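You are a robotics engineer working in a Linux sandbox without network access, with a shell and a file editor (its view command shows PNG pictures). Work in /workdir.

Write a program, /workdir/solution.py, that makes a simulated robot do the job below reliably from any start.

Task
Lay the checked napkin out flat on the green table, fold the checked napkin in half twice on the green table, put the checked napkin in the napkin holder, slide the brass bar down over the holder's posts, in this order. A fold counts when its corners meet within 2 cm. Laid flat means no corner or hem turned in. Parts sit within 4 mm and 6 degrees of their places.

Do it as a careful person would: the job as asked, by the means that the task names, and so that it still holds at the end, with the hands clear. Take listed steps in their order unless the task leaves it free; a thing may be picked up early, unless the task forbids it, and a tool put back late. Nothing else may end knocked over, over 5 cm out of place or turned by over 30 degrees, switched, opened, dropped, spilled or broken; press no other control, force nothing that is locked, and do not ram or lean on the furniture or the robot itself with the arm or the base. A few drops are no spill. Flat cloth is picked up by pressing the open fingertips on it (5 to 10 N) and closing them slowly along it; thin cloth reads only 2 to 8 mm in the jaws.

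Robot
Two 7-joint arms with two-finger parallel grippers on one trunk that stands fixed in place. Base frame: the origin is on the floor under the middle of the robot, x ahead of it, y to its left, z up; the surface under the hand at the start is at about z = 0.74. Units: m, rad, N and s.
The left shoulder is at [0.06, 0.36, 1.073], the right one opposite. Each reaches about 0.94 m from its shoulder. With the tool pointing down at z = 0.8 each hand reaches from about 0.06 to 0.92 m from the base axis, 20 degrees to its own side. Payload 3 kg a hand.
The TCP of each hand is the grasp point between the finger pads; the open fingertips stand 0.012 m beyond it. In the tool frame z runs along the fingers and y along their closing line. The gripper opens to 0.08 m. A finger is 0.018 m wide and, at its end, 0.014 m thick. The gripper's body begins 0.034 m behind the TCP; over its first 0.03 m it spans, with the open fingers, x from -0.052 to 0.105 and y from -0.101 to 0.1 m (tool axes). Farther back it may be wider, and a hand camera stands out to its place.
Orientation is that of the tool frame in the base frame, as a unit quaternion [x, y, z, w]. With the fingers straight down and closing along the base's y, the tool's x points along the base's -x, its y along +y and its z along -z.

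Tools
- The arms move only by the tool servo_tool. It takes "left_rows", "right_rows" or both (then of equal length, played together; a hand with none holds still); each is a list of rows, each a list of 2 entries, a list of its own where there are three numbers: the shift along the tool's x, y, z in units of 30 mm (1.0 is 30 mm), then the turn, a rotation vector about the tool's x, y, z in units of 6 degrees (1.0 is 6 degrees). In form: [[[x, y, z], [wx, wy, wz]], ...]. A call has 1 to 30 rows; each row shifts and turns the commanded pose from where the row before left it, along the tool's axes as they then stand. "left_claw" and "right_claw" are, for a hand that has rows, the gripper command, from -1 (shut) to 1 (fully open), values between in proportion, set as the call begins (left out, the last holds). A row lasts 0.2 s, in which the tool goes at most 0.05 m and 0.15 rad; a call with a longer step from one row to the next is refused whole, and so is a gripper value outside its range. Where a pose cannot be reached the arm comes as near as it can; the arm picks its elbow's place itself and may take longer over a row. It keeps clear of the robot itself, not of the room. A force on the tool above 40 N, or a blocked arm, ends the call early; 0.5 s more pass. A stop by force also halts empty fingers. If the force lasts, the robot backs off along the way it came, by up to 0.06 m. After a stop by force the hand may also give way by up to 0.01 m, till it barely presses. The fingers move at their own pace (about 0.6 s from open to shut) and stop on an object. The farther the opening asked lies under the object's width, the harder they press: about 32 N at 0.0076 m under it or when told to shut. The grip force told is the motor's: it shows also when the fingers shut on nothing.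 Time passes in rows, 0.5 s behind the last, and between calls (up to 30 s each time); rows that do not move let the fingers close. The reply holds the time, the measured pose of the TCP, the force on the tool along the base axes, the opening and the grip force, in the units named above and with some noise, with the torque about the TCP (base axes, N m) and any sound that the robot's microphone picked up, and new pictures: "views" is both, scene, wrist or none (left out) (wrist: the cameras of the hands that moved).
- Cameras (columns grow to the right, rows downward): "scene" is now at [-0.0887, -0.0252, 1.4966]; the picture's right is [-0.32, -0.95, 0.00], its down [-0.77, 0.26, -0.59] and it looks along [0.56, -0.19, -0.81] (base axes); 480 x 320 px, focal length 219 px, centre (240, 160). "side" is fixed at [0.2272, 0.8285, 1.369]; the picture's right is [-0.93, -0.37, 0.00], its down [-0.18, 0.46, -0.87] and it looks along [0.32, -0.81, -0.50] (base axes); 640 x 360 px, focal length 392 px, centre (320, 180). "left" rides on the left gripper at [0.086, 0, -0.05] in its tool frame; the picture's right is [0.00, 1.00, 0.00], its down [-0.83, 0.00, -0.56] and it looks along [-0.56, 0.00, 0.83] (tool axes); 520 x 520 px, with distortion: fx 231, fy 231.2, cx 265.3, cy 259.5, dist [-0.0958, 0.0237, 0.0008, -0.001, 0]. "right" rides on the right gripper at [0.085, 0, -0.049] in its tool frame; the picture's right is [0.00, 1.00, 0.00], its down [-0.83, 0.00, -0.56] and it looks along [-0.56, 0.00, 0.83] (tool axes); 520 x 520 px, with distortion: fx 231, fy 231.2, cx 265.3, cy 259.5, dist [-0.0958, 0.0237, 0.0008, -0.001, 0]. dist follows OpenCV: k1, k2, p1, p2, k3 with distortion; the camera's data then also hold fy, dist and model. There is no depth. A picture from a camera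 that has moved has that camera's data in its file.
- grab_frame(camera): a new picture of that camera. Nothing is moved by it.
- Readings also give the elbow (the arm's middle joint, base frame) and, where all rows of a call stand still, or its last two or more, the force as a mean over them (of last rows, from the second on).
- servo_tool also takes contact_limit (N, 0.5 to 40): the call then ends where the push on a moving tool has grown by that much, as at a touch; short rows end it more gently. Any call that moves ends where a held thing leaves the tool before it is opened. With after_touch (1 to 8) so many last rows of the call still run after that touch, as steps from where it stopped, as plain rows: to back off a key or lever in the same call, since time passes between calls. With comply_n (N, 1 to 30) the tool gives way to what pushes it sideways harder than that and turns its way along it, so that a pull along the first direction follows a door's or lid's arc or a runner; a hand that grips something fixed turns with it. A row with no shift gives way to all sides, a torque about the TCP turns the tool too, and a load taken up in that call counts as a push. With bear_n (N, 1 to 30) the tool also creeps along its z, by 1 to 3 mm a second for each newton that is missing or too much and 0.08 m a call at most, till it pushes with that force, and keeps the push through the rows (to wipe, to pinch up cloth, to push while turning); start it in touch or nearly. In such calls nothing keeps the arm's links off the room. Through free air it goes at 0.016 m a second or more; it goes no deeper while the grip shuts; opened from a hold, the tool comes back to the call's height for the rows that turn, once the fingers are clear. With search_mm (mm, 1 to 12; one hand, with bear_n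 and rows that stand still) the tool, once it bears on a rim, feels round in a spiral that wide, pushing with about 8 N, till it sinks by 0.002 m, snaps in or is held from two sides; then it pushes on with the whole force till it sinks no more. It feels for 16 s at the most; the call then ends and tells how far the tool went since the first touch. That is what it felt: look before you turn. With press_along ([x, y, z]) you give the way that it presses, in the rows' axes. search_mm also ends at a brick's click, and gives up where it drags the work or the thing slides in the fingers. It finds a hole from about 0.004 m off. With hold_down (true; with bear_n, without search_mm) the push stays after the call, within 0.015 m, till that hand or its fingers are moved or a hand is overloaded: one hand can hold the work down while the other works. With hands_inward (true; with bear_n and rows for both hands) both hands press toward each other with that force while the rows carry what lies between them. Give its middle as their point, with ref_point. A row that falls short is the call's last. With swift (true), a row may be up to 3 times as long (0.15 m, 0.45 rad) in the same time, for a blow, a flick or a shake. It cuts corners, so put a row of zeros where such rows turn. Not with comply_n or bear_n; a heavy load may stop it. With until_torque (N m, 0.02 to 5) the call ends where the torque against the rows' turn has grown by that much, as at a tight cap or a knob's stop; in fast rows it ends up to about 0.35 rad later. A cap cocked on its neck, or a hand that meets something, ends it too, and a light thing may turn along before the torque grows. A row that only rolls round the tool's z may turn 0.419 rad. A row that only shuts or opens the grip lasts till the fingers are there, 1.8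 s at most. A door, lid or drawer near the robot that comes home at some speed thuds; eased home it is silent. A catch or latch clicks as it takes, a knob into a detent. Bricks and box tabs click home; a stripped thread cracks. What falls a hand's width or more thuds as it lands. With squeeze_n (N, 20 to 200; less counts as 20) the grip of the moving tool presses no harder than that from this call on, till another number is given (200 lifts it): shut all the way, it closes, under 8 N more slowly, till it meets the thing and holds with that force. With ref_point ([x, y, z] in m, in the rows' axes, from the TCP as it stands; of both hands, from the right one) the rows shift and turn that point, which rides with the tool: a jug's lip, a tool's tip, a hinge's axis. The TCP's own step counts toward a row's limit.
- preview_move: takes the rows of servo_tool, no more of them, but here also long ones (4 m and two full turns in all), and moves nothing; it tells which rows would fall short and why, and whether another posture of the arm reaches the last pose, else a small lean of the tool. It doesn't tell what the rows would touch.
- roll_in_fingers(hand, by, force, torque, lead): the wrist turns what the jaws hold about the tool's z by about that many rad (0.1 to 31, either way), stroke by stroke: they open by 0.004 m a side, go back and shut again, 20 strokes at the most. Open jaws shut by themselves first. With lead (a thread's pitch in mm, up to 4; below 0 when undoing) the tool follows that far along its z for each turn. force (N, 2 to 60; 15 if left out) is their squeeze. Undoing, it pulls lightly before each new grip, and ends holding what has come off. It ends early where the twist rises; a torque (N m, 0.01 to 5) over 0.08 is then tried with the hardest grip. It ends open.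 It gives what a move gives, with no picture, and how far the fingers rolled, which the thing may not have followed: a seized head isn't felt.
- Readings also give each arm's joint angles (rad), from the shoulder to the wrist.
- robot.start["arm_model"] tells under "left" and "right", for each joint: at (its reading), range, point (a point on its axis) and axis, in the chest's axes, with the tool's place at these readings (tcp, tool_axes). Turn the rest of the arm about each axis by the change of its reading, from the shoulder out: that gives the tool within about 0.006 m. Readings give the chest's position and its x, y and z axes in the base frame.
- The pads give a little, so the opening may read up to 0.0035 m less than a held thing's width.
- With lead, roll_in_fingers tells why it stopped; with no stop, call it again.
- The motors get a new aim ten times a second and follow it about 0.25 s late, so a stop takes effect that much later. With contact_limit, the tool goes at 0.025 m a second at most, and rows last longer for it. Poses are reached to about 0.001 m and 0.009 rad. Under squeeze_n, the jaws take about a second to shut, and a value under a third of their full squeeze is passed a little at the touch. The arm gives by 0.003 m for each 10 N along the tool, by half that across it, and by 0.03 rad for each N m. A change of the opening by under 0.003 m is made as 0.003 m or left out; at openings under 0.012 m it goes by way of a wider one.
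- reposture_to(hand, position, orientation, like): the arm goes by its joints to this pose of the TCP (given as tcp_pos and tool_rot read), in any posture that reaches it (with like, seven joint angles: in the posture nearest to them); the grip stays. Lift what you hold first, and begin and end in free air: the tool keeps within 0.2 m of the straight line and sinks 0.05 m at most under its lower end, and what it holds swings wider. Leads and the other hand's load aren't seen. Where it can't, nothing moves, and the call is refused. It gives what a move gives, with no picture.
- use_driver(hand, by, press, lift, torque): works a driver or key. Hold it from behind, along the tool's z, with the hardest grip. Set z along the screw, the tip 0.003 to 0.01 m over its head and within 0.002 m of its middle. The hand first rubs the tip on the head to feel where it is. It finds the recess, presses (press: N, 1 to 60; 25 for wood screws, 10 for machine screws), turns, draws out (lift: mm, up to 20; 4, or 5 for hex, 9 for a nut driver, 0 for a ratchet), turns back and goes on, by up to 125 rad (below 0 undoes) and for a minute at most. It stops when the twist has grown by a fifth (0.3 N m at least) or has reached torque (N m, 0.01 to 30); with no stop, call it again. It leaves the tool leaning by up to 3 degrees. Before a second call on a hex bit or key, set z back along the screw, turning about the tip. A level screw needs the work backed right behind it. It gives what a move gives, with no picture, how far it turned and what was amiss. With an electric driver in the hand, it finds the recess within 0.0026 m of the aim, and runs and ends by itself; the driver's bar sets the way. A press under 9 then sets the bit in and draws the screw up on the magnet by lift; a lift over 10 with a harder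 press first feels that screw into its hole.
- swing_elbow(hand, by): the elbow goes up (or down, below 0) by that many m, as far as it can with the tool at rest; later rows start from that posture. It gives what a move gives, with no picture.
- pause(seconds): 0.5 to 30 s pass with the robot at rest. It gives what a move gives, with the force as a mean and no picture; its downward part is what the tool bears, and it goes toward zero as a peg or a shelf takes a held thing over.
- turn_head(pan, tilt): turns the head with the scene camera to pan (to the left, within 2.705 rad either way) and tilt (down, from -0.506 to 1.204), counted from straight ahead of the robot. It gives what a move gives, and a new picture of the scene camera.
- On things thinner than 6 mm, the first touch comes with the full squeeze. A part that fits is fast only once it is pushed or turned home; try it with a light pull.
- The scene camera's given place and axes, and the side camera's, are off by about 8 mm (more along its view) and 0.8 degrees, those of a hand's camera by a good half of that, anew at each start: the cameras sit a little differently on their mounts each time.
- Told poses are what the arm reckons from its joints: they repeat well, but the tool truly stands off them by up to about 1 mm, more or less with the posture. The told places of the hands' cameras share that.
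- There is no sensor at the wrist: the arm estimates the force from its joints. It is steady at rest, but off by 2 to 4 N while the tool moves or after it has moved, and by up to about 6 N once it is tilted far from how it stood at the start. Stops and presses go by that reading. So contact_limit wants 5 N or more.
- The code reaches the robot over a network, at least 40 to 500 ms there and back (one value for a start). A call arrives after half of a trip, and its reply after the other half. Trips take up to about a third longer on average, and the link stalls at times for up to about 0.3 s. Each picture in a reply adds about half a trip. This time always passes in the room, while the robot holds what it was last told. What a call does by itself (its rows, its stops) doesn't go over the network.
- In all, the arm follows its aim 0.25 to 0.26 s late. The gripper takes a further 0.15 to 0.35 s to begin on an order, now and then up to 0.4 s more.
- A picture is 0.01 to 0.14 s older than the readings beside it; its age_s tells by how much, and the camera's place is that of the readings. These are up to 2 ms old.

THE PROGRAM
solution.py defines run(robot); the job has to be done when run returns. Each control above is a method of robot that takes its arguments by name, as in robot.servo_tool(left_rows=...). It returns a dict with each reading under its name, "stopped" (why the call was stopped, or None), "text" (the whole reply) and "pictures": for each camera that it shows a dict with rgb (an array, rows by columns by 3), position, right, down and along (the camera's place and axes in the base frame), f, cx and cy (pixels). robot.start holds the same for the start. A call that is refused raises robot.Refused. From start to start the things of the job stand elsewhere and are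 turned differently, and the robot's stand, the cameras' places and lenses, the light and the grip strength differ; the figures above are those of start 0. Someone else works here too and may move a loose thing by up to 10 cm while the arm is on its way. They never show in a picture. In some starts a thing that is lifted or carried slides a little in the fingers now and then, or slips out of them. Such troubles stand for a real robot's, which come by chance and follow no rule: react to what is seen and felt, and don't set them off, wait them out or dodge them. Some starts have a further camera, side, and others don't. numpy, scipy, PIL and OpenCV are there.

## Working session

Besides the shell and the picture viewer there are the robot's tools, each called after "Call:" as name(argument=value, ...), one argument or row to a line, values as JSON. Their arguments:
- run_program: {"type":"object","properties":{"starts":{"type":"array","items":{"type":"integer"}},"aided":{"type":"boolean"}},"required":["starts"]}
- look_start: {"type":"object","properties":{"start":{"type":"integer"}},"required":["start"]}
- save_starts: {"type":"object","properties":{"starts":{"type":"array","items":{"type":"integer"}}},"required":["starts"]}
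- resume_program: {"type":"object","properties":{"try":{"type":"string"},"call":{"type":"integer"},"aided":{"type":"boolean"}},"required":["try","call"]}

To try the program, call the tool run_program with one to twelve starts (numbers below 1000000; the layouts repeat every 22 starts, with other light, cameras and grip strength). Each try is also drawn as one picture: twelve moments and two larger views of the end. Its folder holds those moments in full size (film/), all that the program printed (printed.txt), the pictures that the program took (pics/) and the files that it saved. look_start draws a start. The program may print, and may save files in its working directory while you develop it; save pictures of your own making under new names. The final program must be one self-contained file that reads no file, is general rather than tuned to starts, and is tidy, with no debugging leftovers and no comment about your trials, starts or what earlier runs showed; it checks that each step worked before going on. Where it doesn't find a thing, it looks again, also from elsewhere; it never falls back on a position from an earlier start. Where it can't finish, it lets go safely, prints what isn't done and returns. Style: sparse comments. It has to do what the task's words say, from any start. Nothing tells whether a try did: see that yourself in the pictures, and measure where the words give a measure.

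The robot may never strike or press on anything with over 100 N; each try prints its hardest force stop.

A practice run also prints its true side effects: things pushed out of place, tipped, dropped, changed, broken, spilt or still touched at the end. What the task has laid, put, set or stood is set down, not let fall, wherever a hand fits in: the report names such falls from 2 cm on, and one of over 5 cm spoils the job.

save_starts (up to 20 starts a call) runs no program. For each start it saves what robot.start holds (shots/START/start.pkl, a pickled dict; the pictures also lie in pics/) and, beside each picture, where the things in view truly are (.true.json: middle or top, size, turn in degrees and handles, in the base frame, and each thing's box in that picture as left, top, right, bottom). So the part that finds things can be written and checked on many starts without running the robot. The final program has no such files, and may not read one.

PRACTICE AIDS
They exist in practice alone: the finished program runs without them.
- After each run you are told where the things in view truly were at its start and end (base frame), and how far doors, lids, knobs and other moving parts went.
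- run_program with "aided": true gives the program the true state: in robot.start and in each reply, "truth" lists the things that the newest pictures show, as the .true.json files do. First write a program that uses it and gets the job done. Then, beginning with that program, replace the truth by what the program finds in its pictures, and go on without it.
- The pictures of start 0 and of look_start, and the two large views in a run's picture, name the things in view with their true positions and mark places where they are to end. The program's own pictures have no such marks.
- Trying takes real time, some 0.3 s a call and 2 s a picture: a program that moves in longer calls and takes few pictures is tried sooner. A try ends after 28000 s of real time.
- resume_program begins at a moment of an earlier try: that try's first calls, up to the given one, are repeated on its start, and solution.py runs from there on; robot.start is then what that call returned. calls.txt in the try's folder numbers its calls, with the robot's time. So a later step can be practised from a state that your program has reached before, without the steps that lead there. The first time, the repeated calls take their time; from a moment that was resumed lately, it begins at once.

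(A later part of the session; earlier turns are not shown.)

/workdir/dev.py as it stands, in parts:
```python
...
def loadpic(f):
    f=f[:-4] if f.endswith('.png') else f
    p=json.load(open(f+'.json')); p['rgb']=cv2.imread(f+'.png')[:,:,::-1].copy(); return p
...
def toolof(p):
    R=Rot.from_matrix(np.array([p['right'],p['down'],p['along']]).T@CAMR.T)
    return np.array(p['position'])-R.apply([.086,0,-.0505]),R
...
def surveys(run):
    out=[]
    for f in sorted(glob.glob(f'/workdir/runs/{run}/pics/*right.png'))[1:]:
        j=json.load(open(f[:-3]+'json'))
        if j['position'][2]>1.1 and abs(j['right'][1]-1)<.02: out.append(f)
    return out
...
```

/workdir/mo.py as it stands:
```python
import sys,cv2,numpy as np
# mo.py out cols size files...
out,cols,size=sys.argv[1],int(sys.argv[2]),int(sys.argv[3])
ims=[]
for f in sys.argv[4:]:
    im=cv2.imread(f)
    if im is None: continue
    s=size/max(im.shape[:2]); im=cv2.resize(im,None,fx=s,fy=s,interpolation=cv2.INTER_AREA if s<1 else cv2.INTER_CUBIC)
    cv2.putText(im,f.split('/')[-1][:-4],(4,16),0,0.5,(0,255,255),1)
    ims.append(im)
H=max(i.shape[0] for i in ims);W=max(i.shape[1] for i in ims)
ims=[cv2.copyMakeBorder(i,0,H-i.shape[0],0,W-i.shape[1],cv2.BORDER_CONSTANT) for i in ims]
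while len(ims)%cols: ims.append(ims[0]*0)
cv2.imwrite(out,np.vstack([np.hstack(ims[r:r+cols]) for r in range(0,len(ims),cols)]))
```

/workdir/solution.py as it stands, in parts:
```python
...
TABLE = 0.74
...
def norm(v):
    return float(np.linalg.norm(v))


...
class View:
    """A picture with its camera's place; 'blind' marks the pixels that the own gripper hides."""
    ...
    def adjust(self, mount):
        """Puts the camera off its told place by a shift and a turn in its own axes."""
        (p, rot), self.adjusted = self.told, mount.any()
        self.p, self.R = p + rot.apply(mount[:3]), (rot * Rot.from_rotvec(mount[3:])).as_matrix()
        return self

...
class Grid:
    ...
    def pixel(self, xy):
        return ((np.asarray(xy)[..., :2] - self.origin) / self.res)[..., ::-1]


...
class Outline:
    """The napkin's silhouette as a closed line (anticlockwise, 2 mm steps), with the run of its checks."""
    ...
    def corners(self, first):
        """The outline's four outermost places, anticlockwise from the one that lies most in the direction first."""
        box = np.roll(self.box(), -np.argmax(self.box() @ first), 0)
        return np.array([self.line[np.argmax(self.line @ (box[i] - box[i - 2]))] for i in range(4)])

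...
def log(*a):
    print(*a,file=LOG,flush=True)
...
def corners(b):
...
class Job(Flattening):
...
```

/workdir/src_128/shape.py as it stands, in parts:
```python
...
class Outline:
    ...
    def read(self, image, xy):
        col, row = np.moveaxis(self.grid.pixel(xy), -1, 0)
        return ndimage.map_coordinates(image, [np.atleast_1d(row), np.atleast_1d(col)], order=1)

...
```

View /tmp/a.png

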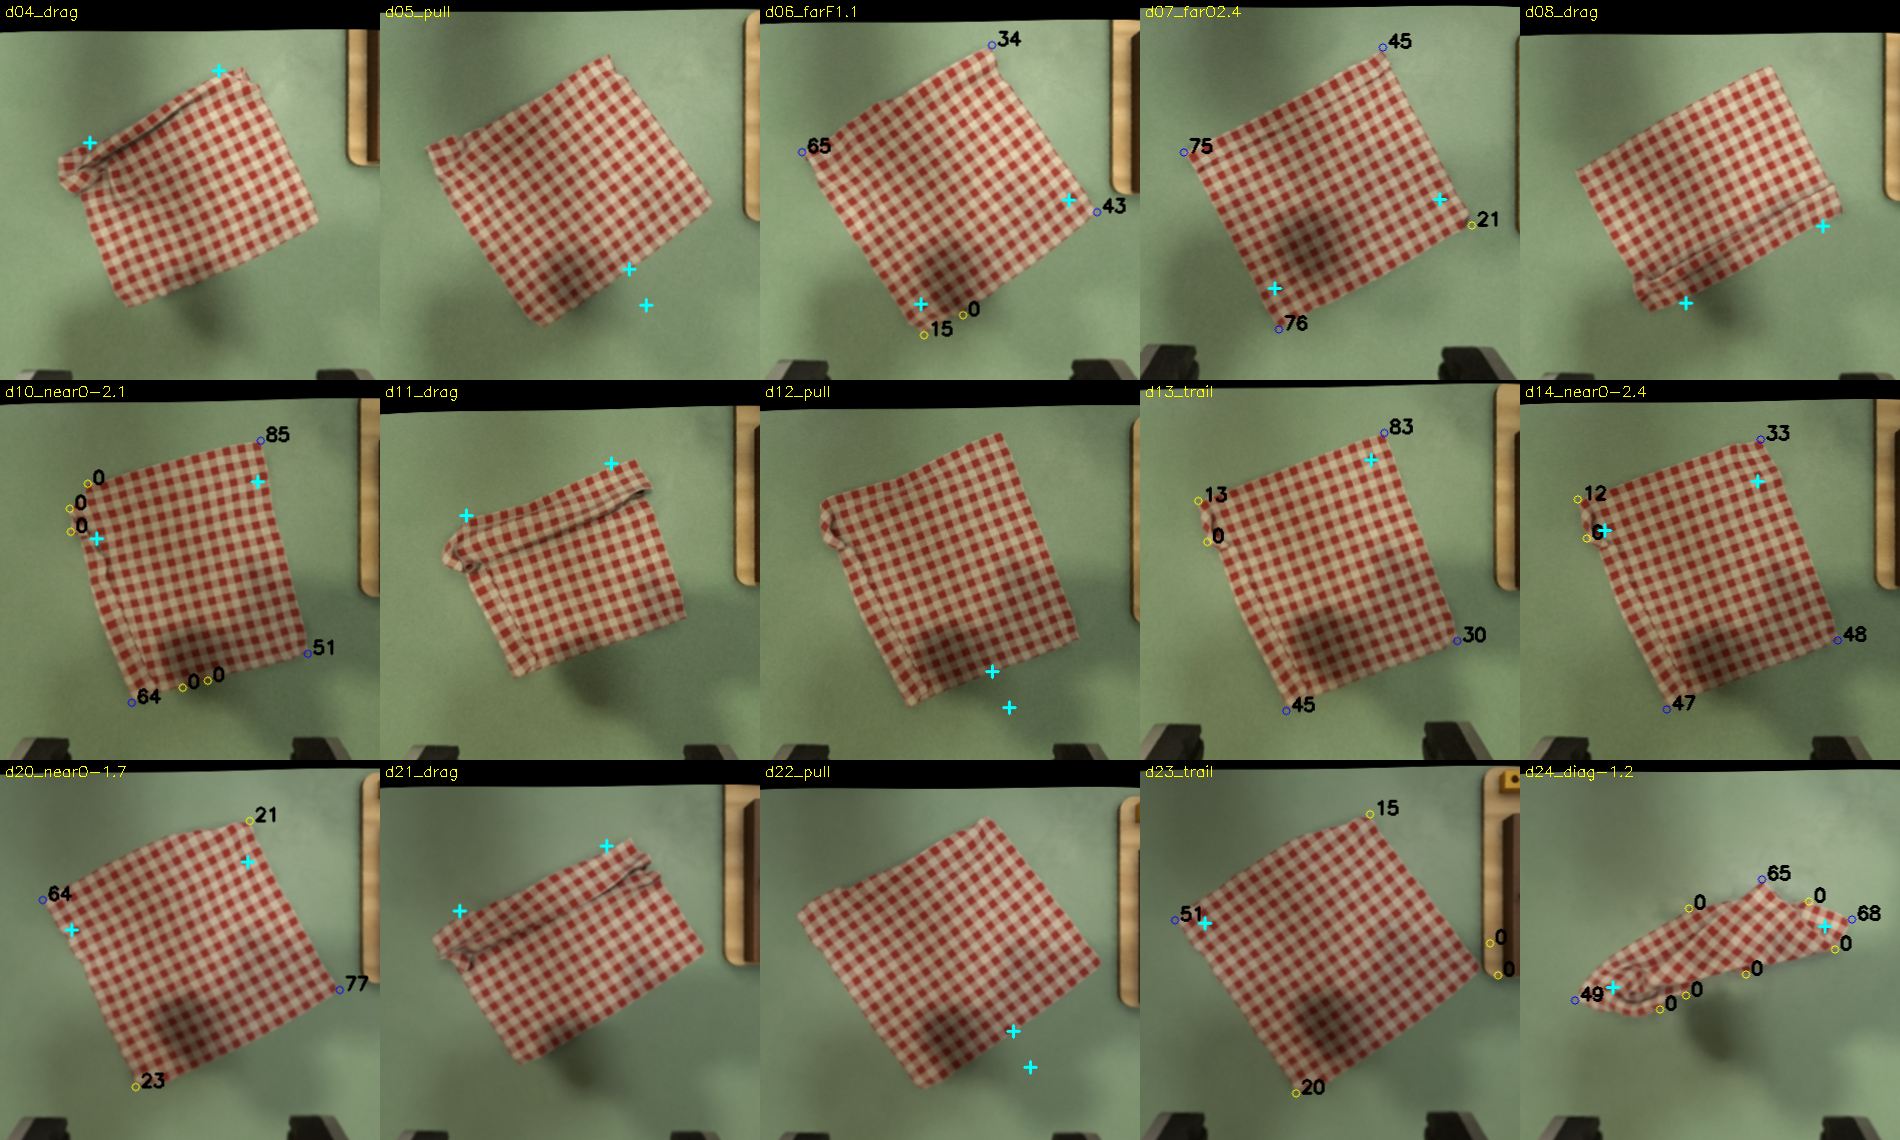

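```bash
cd /workdir && ls runs/128_start21/pics | head -8; cat t20.py | head -40; python3 -c "
import json,glob
f=sorted(glob.glob('runs/128_start21/pics/*.json'))[12]; print(f, open(f).read()[:700])"
```

```text
000_left.json
000_left.png
000_right.json
000_right.png
000_scene.json
000_scene.png
000_side.json
000_side.png
import os,re,sys; os.chdir('/tmp'); sys.path.insert(0,'/workdir')
from solution import *
import dev,glob,json
class R: start={}
j=Job(R()); out=[]
for run in sorted(glob.glob('/workdir/runs/%s_start*'%sys.argv[1])):
    t=open(run+'/log.txt').read()
    K=[(np.array(eval(m[0])),float(m[1])) for m in re.findall(r'K call \d+ real \d+ (\[\[.+\]\]) ([\d.]+) top',t) if m[0]!='[[]]' and float(m[1])>.88]
    if not K: continue
    m=re.search(r'MOUNT \[(.*)\]',t); mount=np.array(m.group(1).split(),float)
    for f in dev.surveys(os.path.basename(run))[3:]:
        p=dev.loadpic(f)
        if ((p['rgb'][...,0].astype(int)-p['rgb'][...,1])>40).sum()<5000: continue
        v=View(p,*dev.toolof(p)).adjust(mount); o=Outline(v,v.p[:2],TABLE+.002)
        if not o.found or o.share<.96 or not o.whole: continue
        c=j.corners(o); k,op=min(K,key=lambda k:np.sort(np.linalg.norm(k[0][:,None,:2]-c,axis=2).min(0)).sum())
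        k=k[np.linalg.norm(k[:,None,:2]-c,axis=2).argmin(0)]; dep=o.read(o.depth,k[:,:2]); tips=o.tips()
        near=[min(tips,key=lambda t:norm(t['at']-x)) for x in c]; cs=[]
        for a,b in zip(c,np.roll(c,-1,0)):
            al=unit(b-a); cs.append(o.halfway(*(o.inside(p+.03*left_of(al),w,0) for p,w in ((a,al),(b,-al))))[1])
        print(run[-7:],f[-13:-10],op,'%.2f'%o.share,'dep',(dep*1000).round().astype(int),'z',((k[:,2]-TABLE)*1000).round().astype(int),'open',[round(t['opening']) for t in near],'bl',[round(t['blunt']*1000) for t in near],'sc',[round(t['score']*100) for t in near],'side %.0f diag %.0f cnt %.1f'%(1000*np.linalg.norm(c-np.roll(c,1,0),axis=1).min(),1000*np.linalg.norm(c[:2]-c[2:],axis=1).min(),min(cs)))
runs/128_start21/pics/026_right.json {"position": [0.377, -0.3125, 1.1229], "right": [0.001, 1.0, 0.001], "down": [0.9497, -0.0013, 0.3134], "along": [0.3134, 0.0006, -0.9497], "f": 231.0, "cx": 265.3, "cy": 259.5, "fy": 231.2, "dist": [-0.0958, 0.0237, 0.0008, -0.001, 0], "model": "radial", "age_s": 0.04}
```

```bash
cd /workdir && cat > t21.py <<'E'
import os,re,sys; os.chdir('/tmp'); sys.path.insert(0,'/workdir')
from solution import *
import dev,glob,json
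class R: start={}
j=Job(R()); out=[]
os.system('rm -rf /tmp/nf; mkdir /tmp/nf'); S=[]
for pre in sys.argv[1:]:
  for run in sorted(glob.glob('/workdir/runs/%s_start*'%pre)):
    t=open(run+'/log.txt').read()
    K=[(np.array(eval(m[1])),float(m[2]),int(m[0])) for m in re.findall(r'K call (\d+) real \d+ (\[\[.+\]\]) ([\d.]+) top',t) if m[1]!='[[]]' and float(m[2])>.8]
    if not K: continue
    m=re.search(r'MOUNT \[(.*)\]',t); mount=np.array(m.group(1).split(),float); used=set()
    for f in dev.surveys(os.path.basename(run))[3:]:
        p=dev.loadpic(f)
        if ((p['rgb'][...,0].astype(int)-p['rgb'][...,1])>40).sum()<4000: continue
        v=View(p,*dev.toolof(p)).adjust(mount); o=Outline(v,v.p[:2],TABLE+.002)
        if not o.found or o.share<.86 or not o.whole: continue
        c=j.corners(o); k,op,call=min(K,key=lambda k:np.sort(np.linalg.norm(k[0][:,None,:2]-c,axis=2).min(0))[:3].sum()+abs(k[1]+.045-o.share)*.3+.004*(k[2] in used))
        used.add(call)
        S.append((run.split('/')[-1],call,op,k,f,mount))
        im=o.rgb.clip(0,255).astype(np.uint8).copy()
        for q in k:
            px=tuple(o.grid.pixel(q).round().astype(int).tolist()); cv2.circle(im,px,3,(0,0,255),-1); cv2.putText(im,'%.0f'%(1000*(q[2]-TABLE)),(px[0]+6,px[1]),0,.5,(0,0,255),2)
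        r,cc=o.grid.pixel(o.centre)[::-1]
        cv2.imwrite('/tmp/nf/%s_%s_%03d_%.0f.png'%(pre,run.split('start')[-1].zfill(2),call,100*op),cv2.getRectSubPix(im,(330,330),(float(cc),float(r)))[:,:,::-1])
pickle.dump(S,open('/tmp/nf/S.pkl','wb'))
E
python3 t21.py 128; ls /tmp/nf | wc -l; cd /tmp/nf; python3 /workdir/mo.py /tmp/a.png 6 330 $(ls *.png | awk -F_ '$4+0<97' | head -30); python3 /workdir/mo.py /tmp/b.png 6 330 $(ls *.png | awk -F_ '$4+0<97' | tail -n +31 | head -30)
```

```text
80
```

View /tmp/a.png

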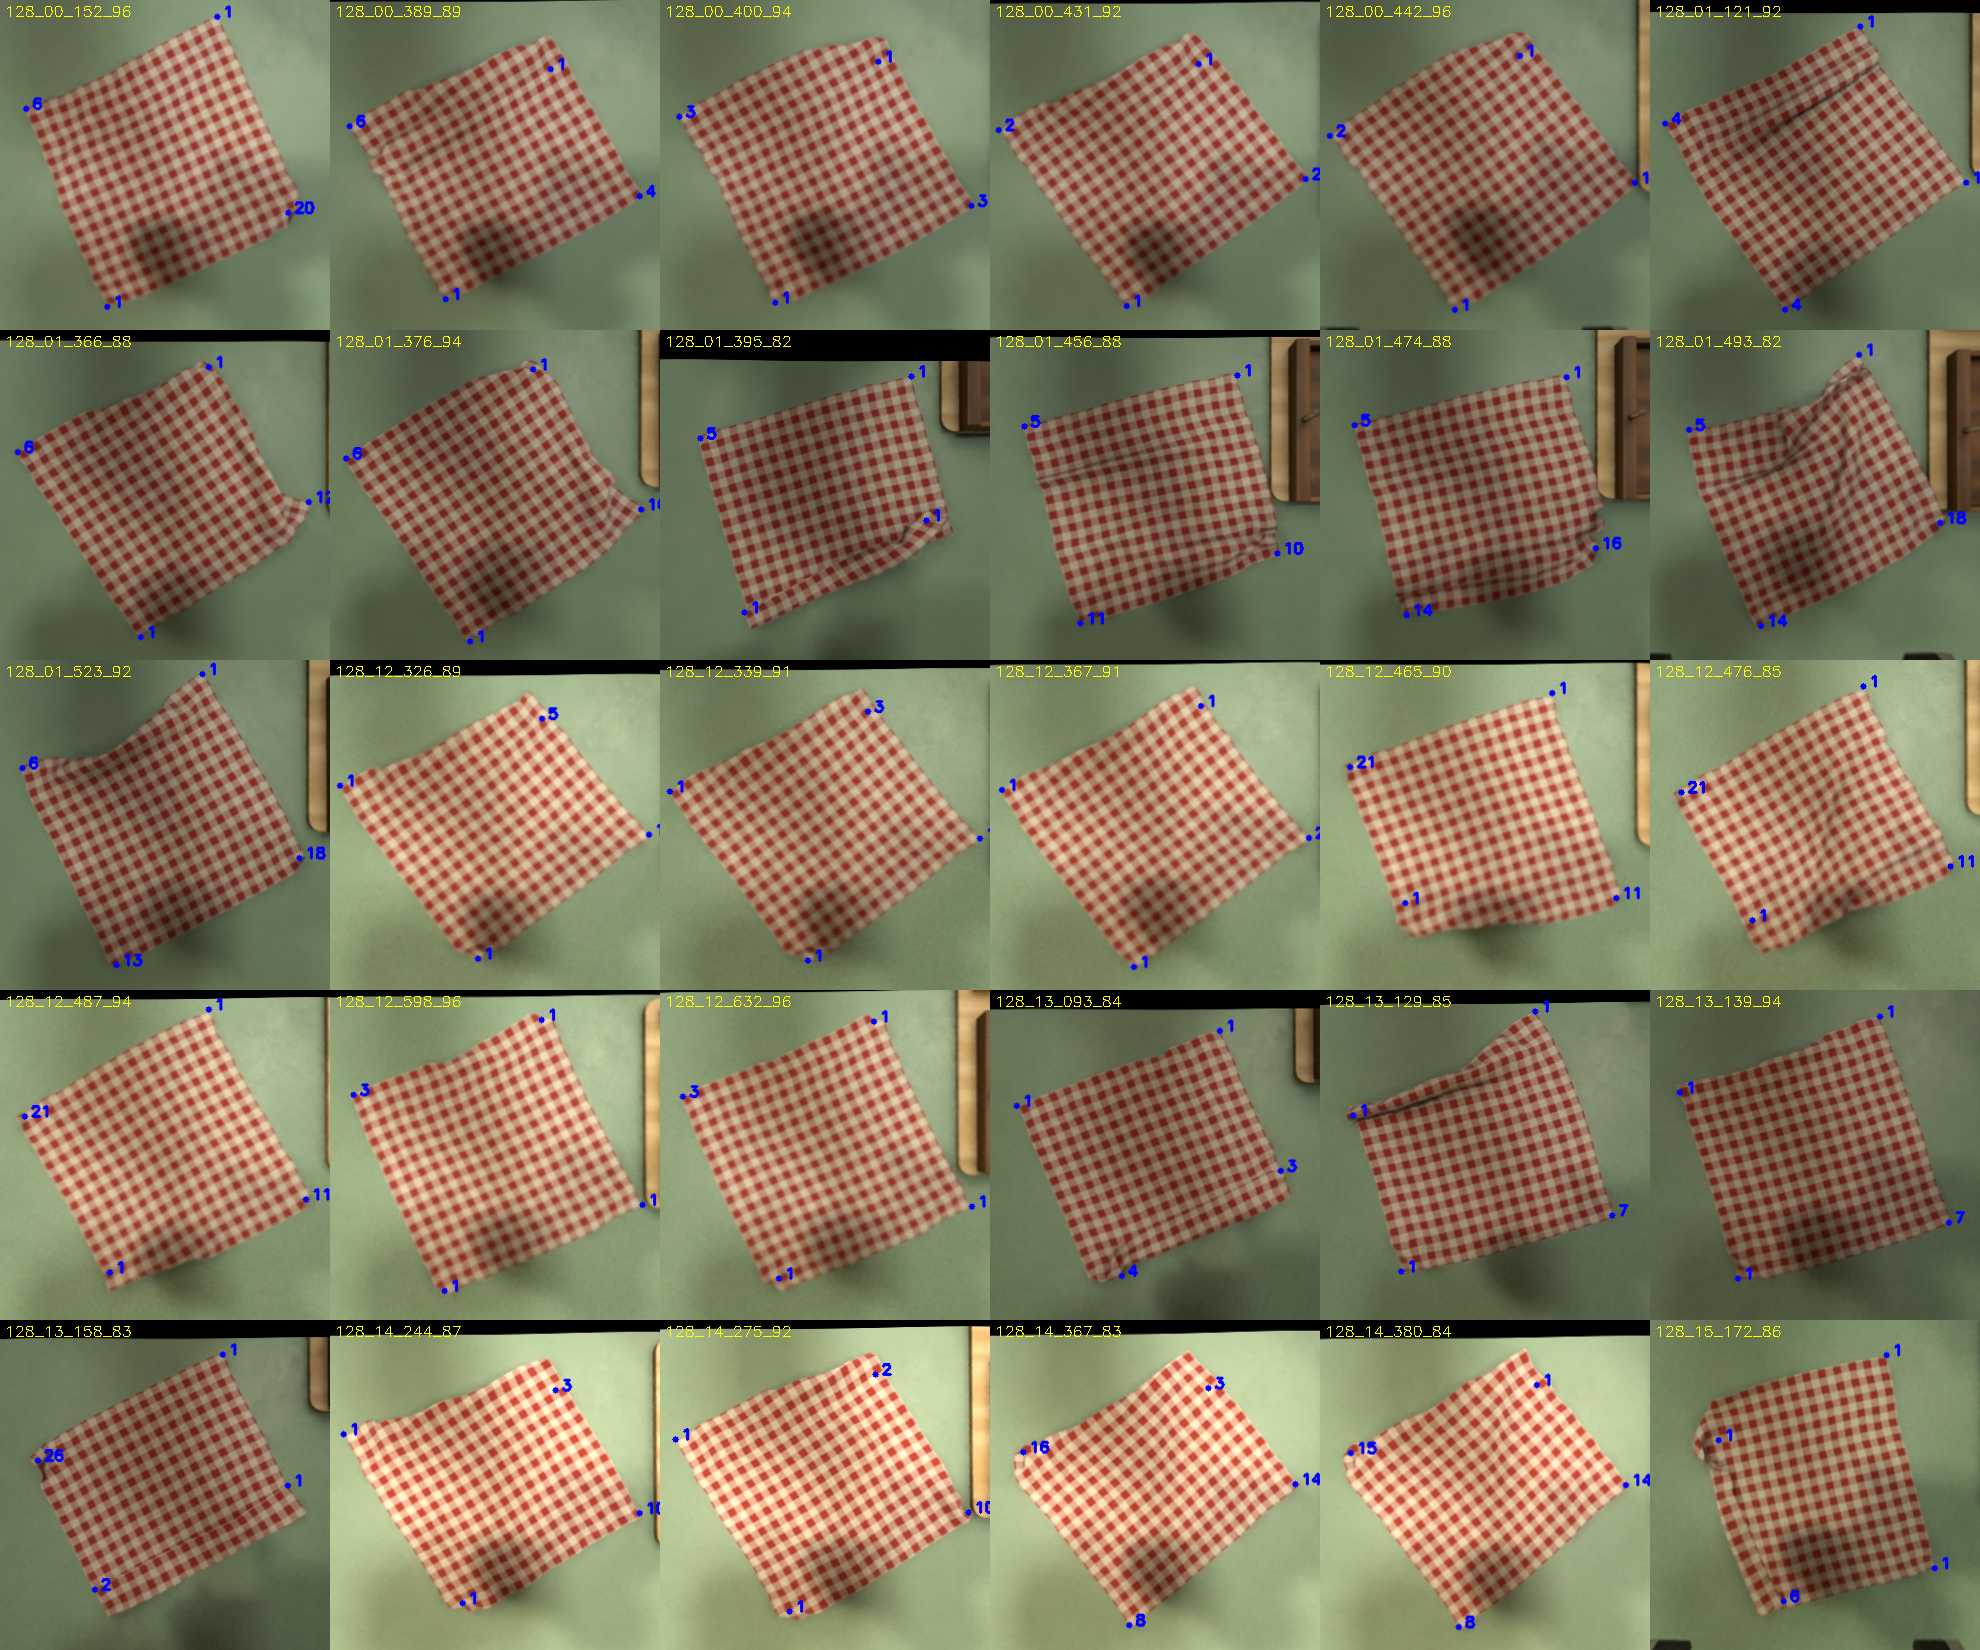

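View /tmp/b.png

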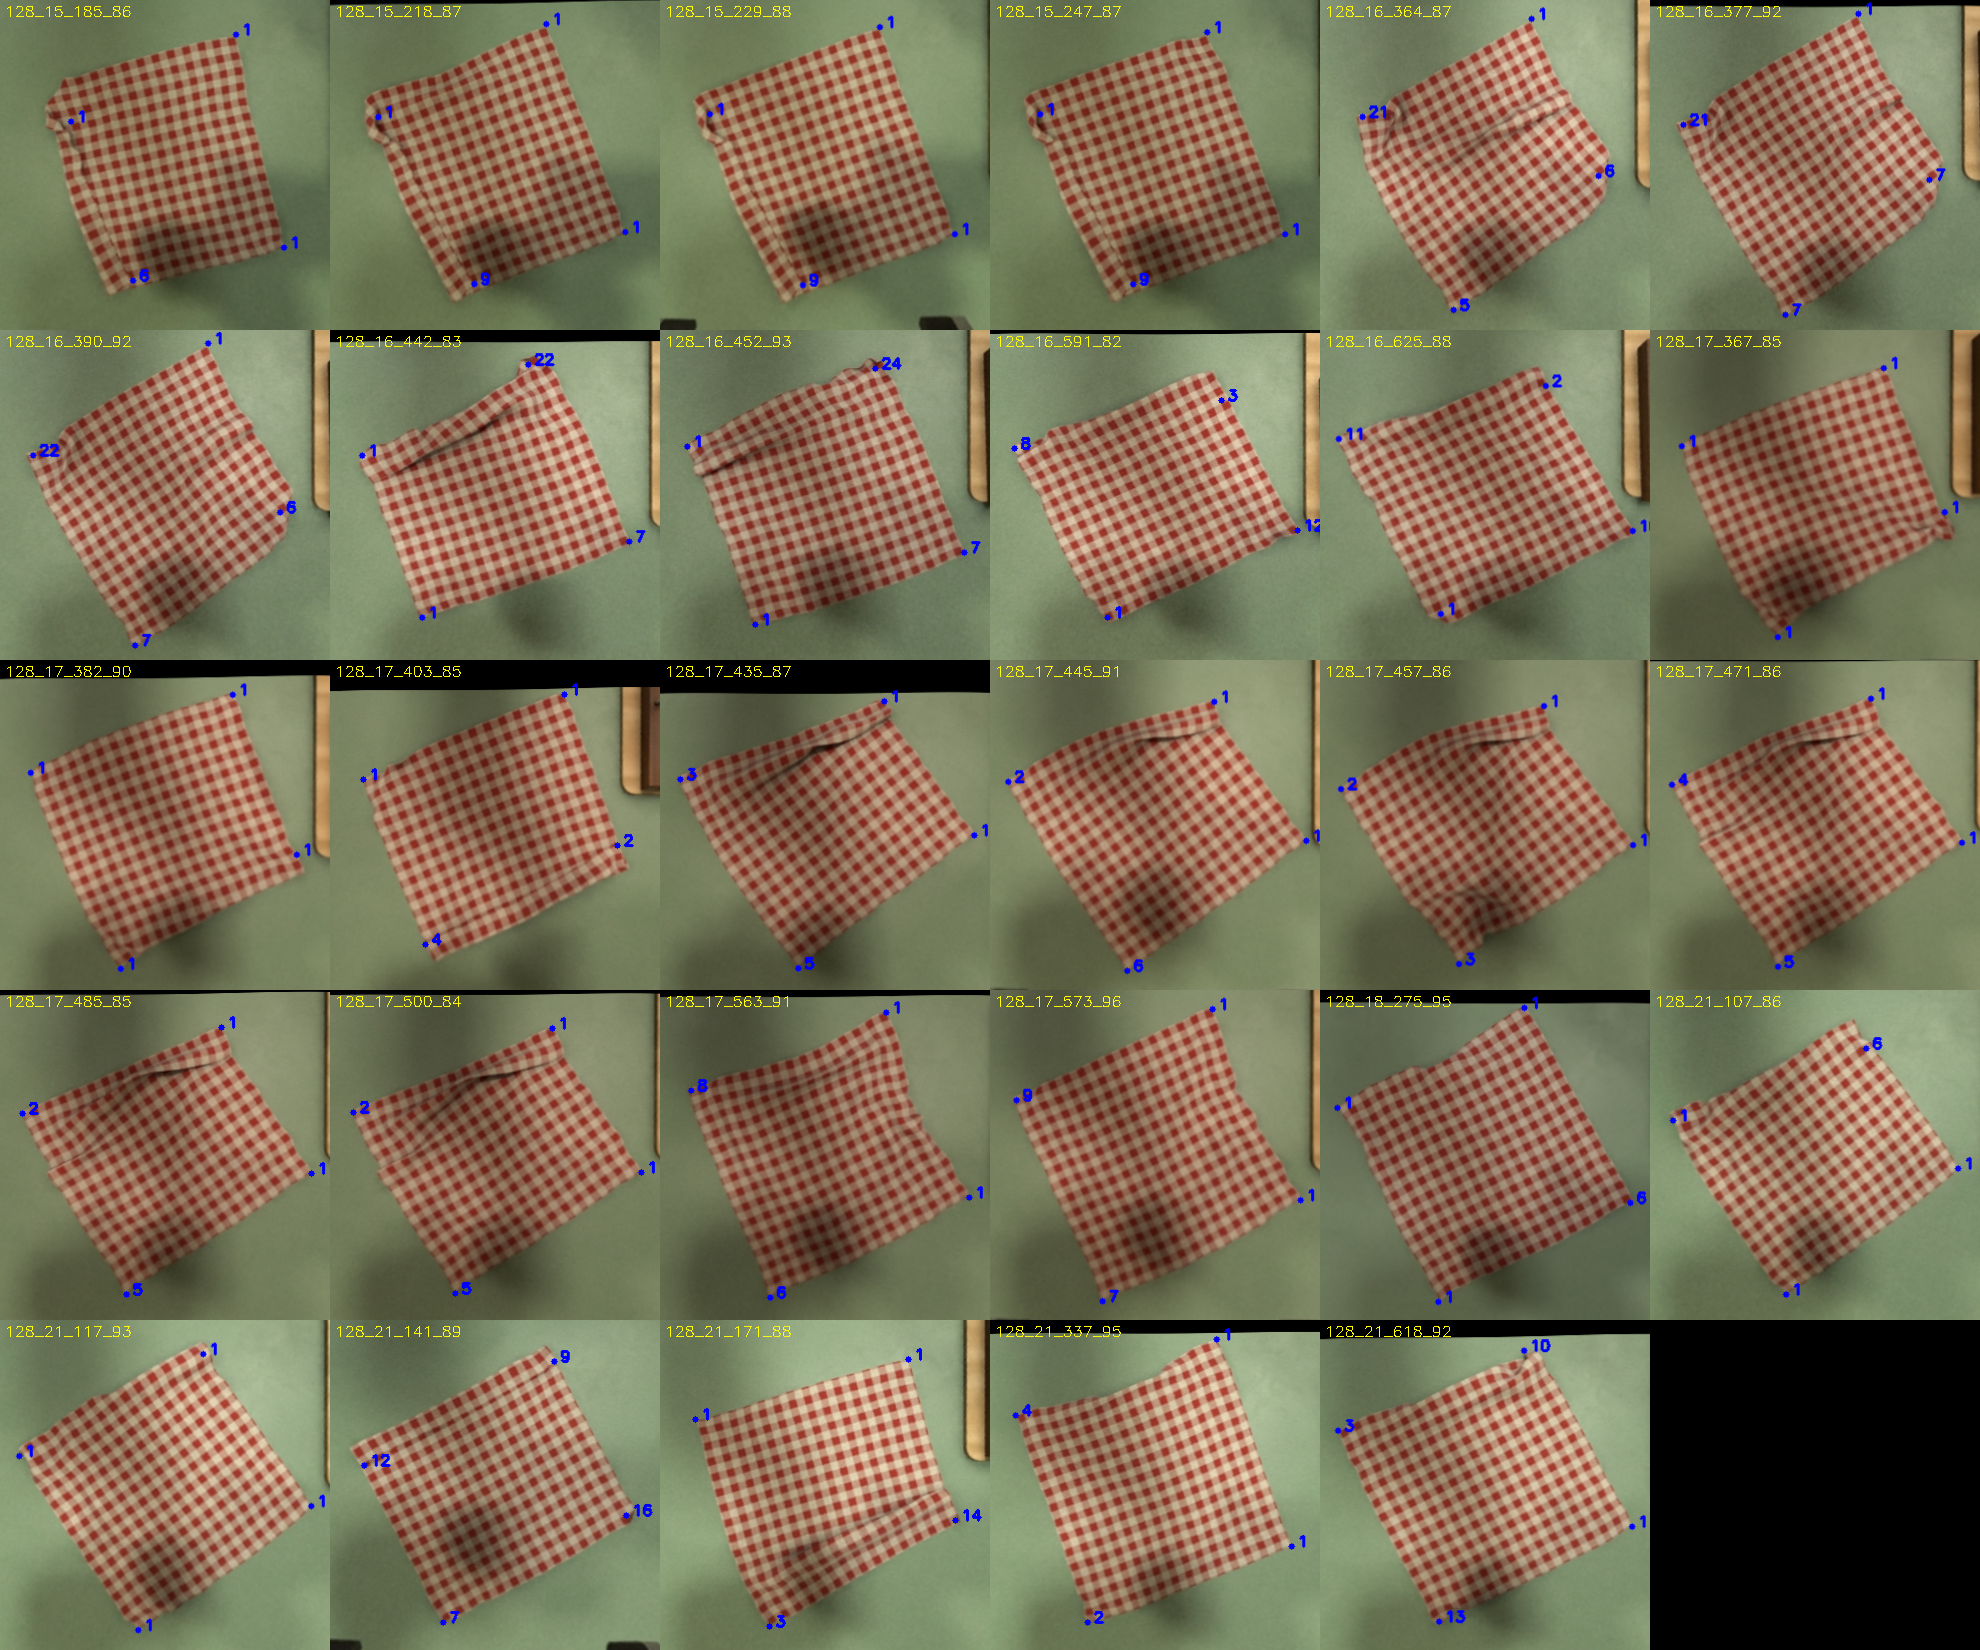

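```bash
cd /workdir && cat > t22.py <<'E'
import os,re,sys; os.chdir('/tmp'); sys.path.insert(0,'/workdir')
from solution import *
import dev,glob,json
os.system('rm -rf /tmp/nf; mkdir /tmp/nf')
for run in sorted(glob.glob('/workdir/runs/%s_start*'%sys.argv[1])):
    L=open(run+'/log.txt').read().split('\n'); t='\n'.join(L)
    m=re.search(r'MOUNT \[(.*)\]',t); mount=np.array(m.group(1).split(),float)
    K=[(i,np.array(eval(m[2])),float(m[3]),int(m[1])) for i,l in enumerate(L) for m in [re.search(r'K call (\d+) real \d+ (\[\[.+\]\]) ([\d.]+) top',l)] if m and m[2]!='[[]]']
    want=[(K[n],K[n+1]) for n in range(len(K)-1) if any(l.startswith('   drag') for l in L[K[n][0]:K[n+1][0]])]
    calls=[l for l in open(run+'/calls.txt') if 'preview' not in l and re.match(r'\s*\d',l)]
    grabs=[i+1 for i,l in enumerate(calls) if 'grab' in l]
    pics=[f for f in sorted(glob.glob(run+'/pics/*.png')) if '000_' not in f]
    for a,b in want:
        for tag,(_,k,op,call) in zip('ab',(a,b)):
            if call not in grabs: print('no',run,call,grabs[:12]); continue
            p=dev.loadpic(pics[grabs.index(call)]); v=View(p,*dev.toolof(p)).adjust(mount); o=Outline(v,v.p[:2],TABLE+.002)
            im=o.rgb.clip(0,255).astype(np.uint8).copy()
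            for q in k:
                px=tuple(o.grid.pixel(q).round().astype(int).tolist()); cv2.circle(im,px,3,(0,0,255),-1); cv2.putText(im,'%.0f'%(1000*(q[2]-TABLE)),(px[0]+6,px[1]),0,.5,(0,0,255),2)
            r,cc=o.grid.pixel(o.centre)[::-1]
            cv2.imwrite('/tmp/nf/%s_%03d%s_%.0f.png'%(run.split('start')[-1].zfill(2),a[3],tag,100*op),cv2.getRectSubPix(im,(330,330),(float(cc),float(r)))[:,:,::-1])
E
python3 t22.py 128 | head; ls /tmp/nf | wc -l; cd /tmp/nf; python3 /workdir/mo.py /tmp/a.png 6 330 $(ls *a_*.png | head -30); ls *b_* | tr '\n' ' '
```

```text
76
00_137b_96.png 00_374b_89.png 00_419b_92.png 01_106b_92.png 01_353b_88.png 01_431b_78.png 01_511b_92.png 12_315b_89.png 12_587b_96.png 12_649b_98.png 13_114b_85.png 13_177b_99.png 14_233b_87.png 14_356b_83.png 14_507b_66.png 15_144b_82.png 15_206b_87.png 15_264b_97.png 15_328b_79.png 15_359b_99.png 16_351b_87.png 16_427b_83.png 16_576b_82.png 16_645b_82.png 17_324b_79.png 17_354b_85.png 17_424b_87.png 17_549b_91.png 18_260b_95.png 19_450b_80.png 19_484b_70.png 19_517b_99.png 20_198b_98.png 20_475b_74.png 21_093b_86.png 21_159b_88.png 21_326b_95.png 21_607b_92.png 
```

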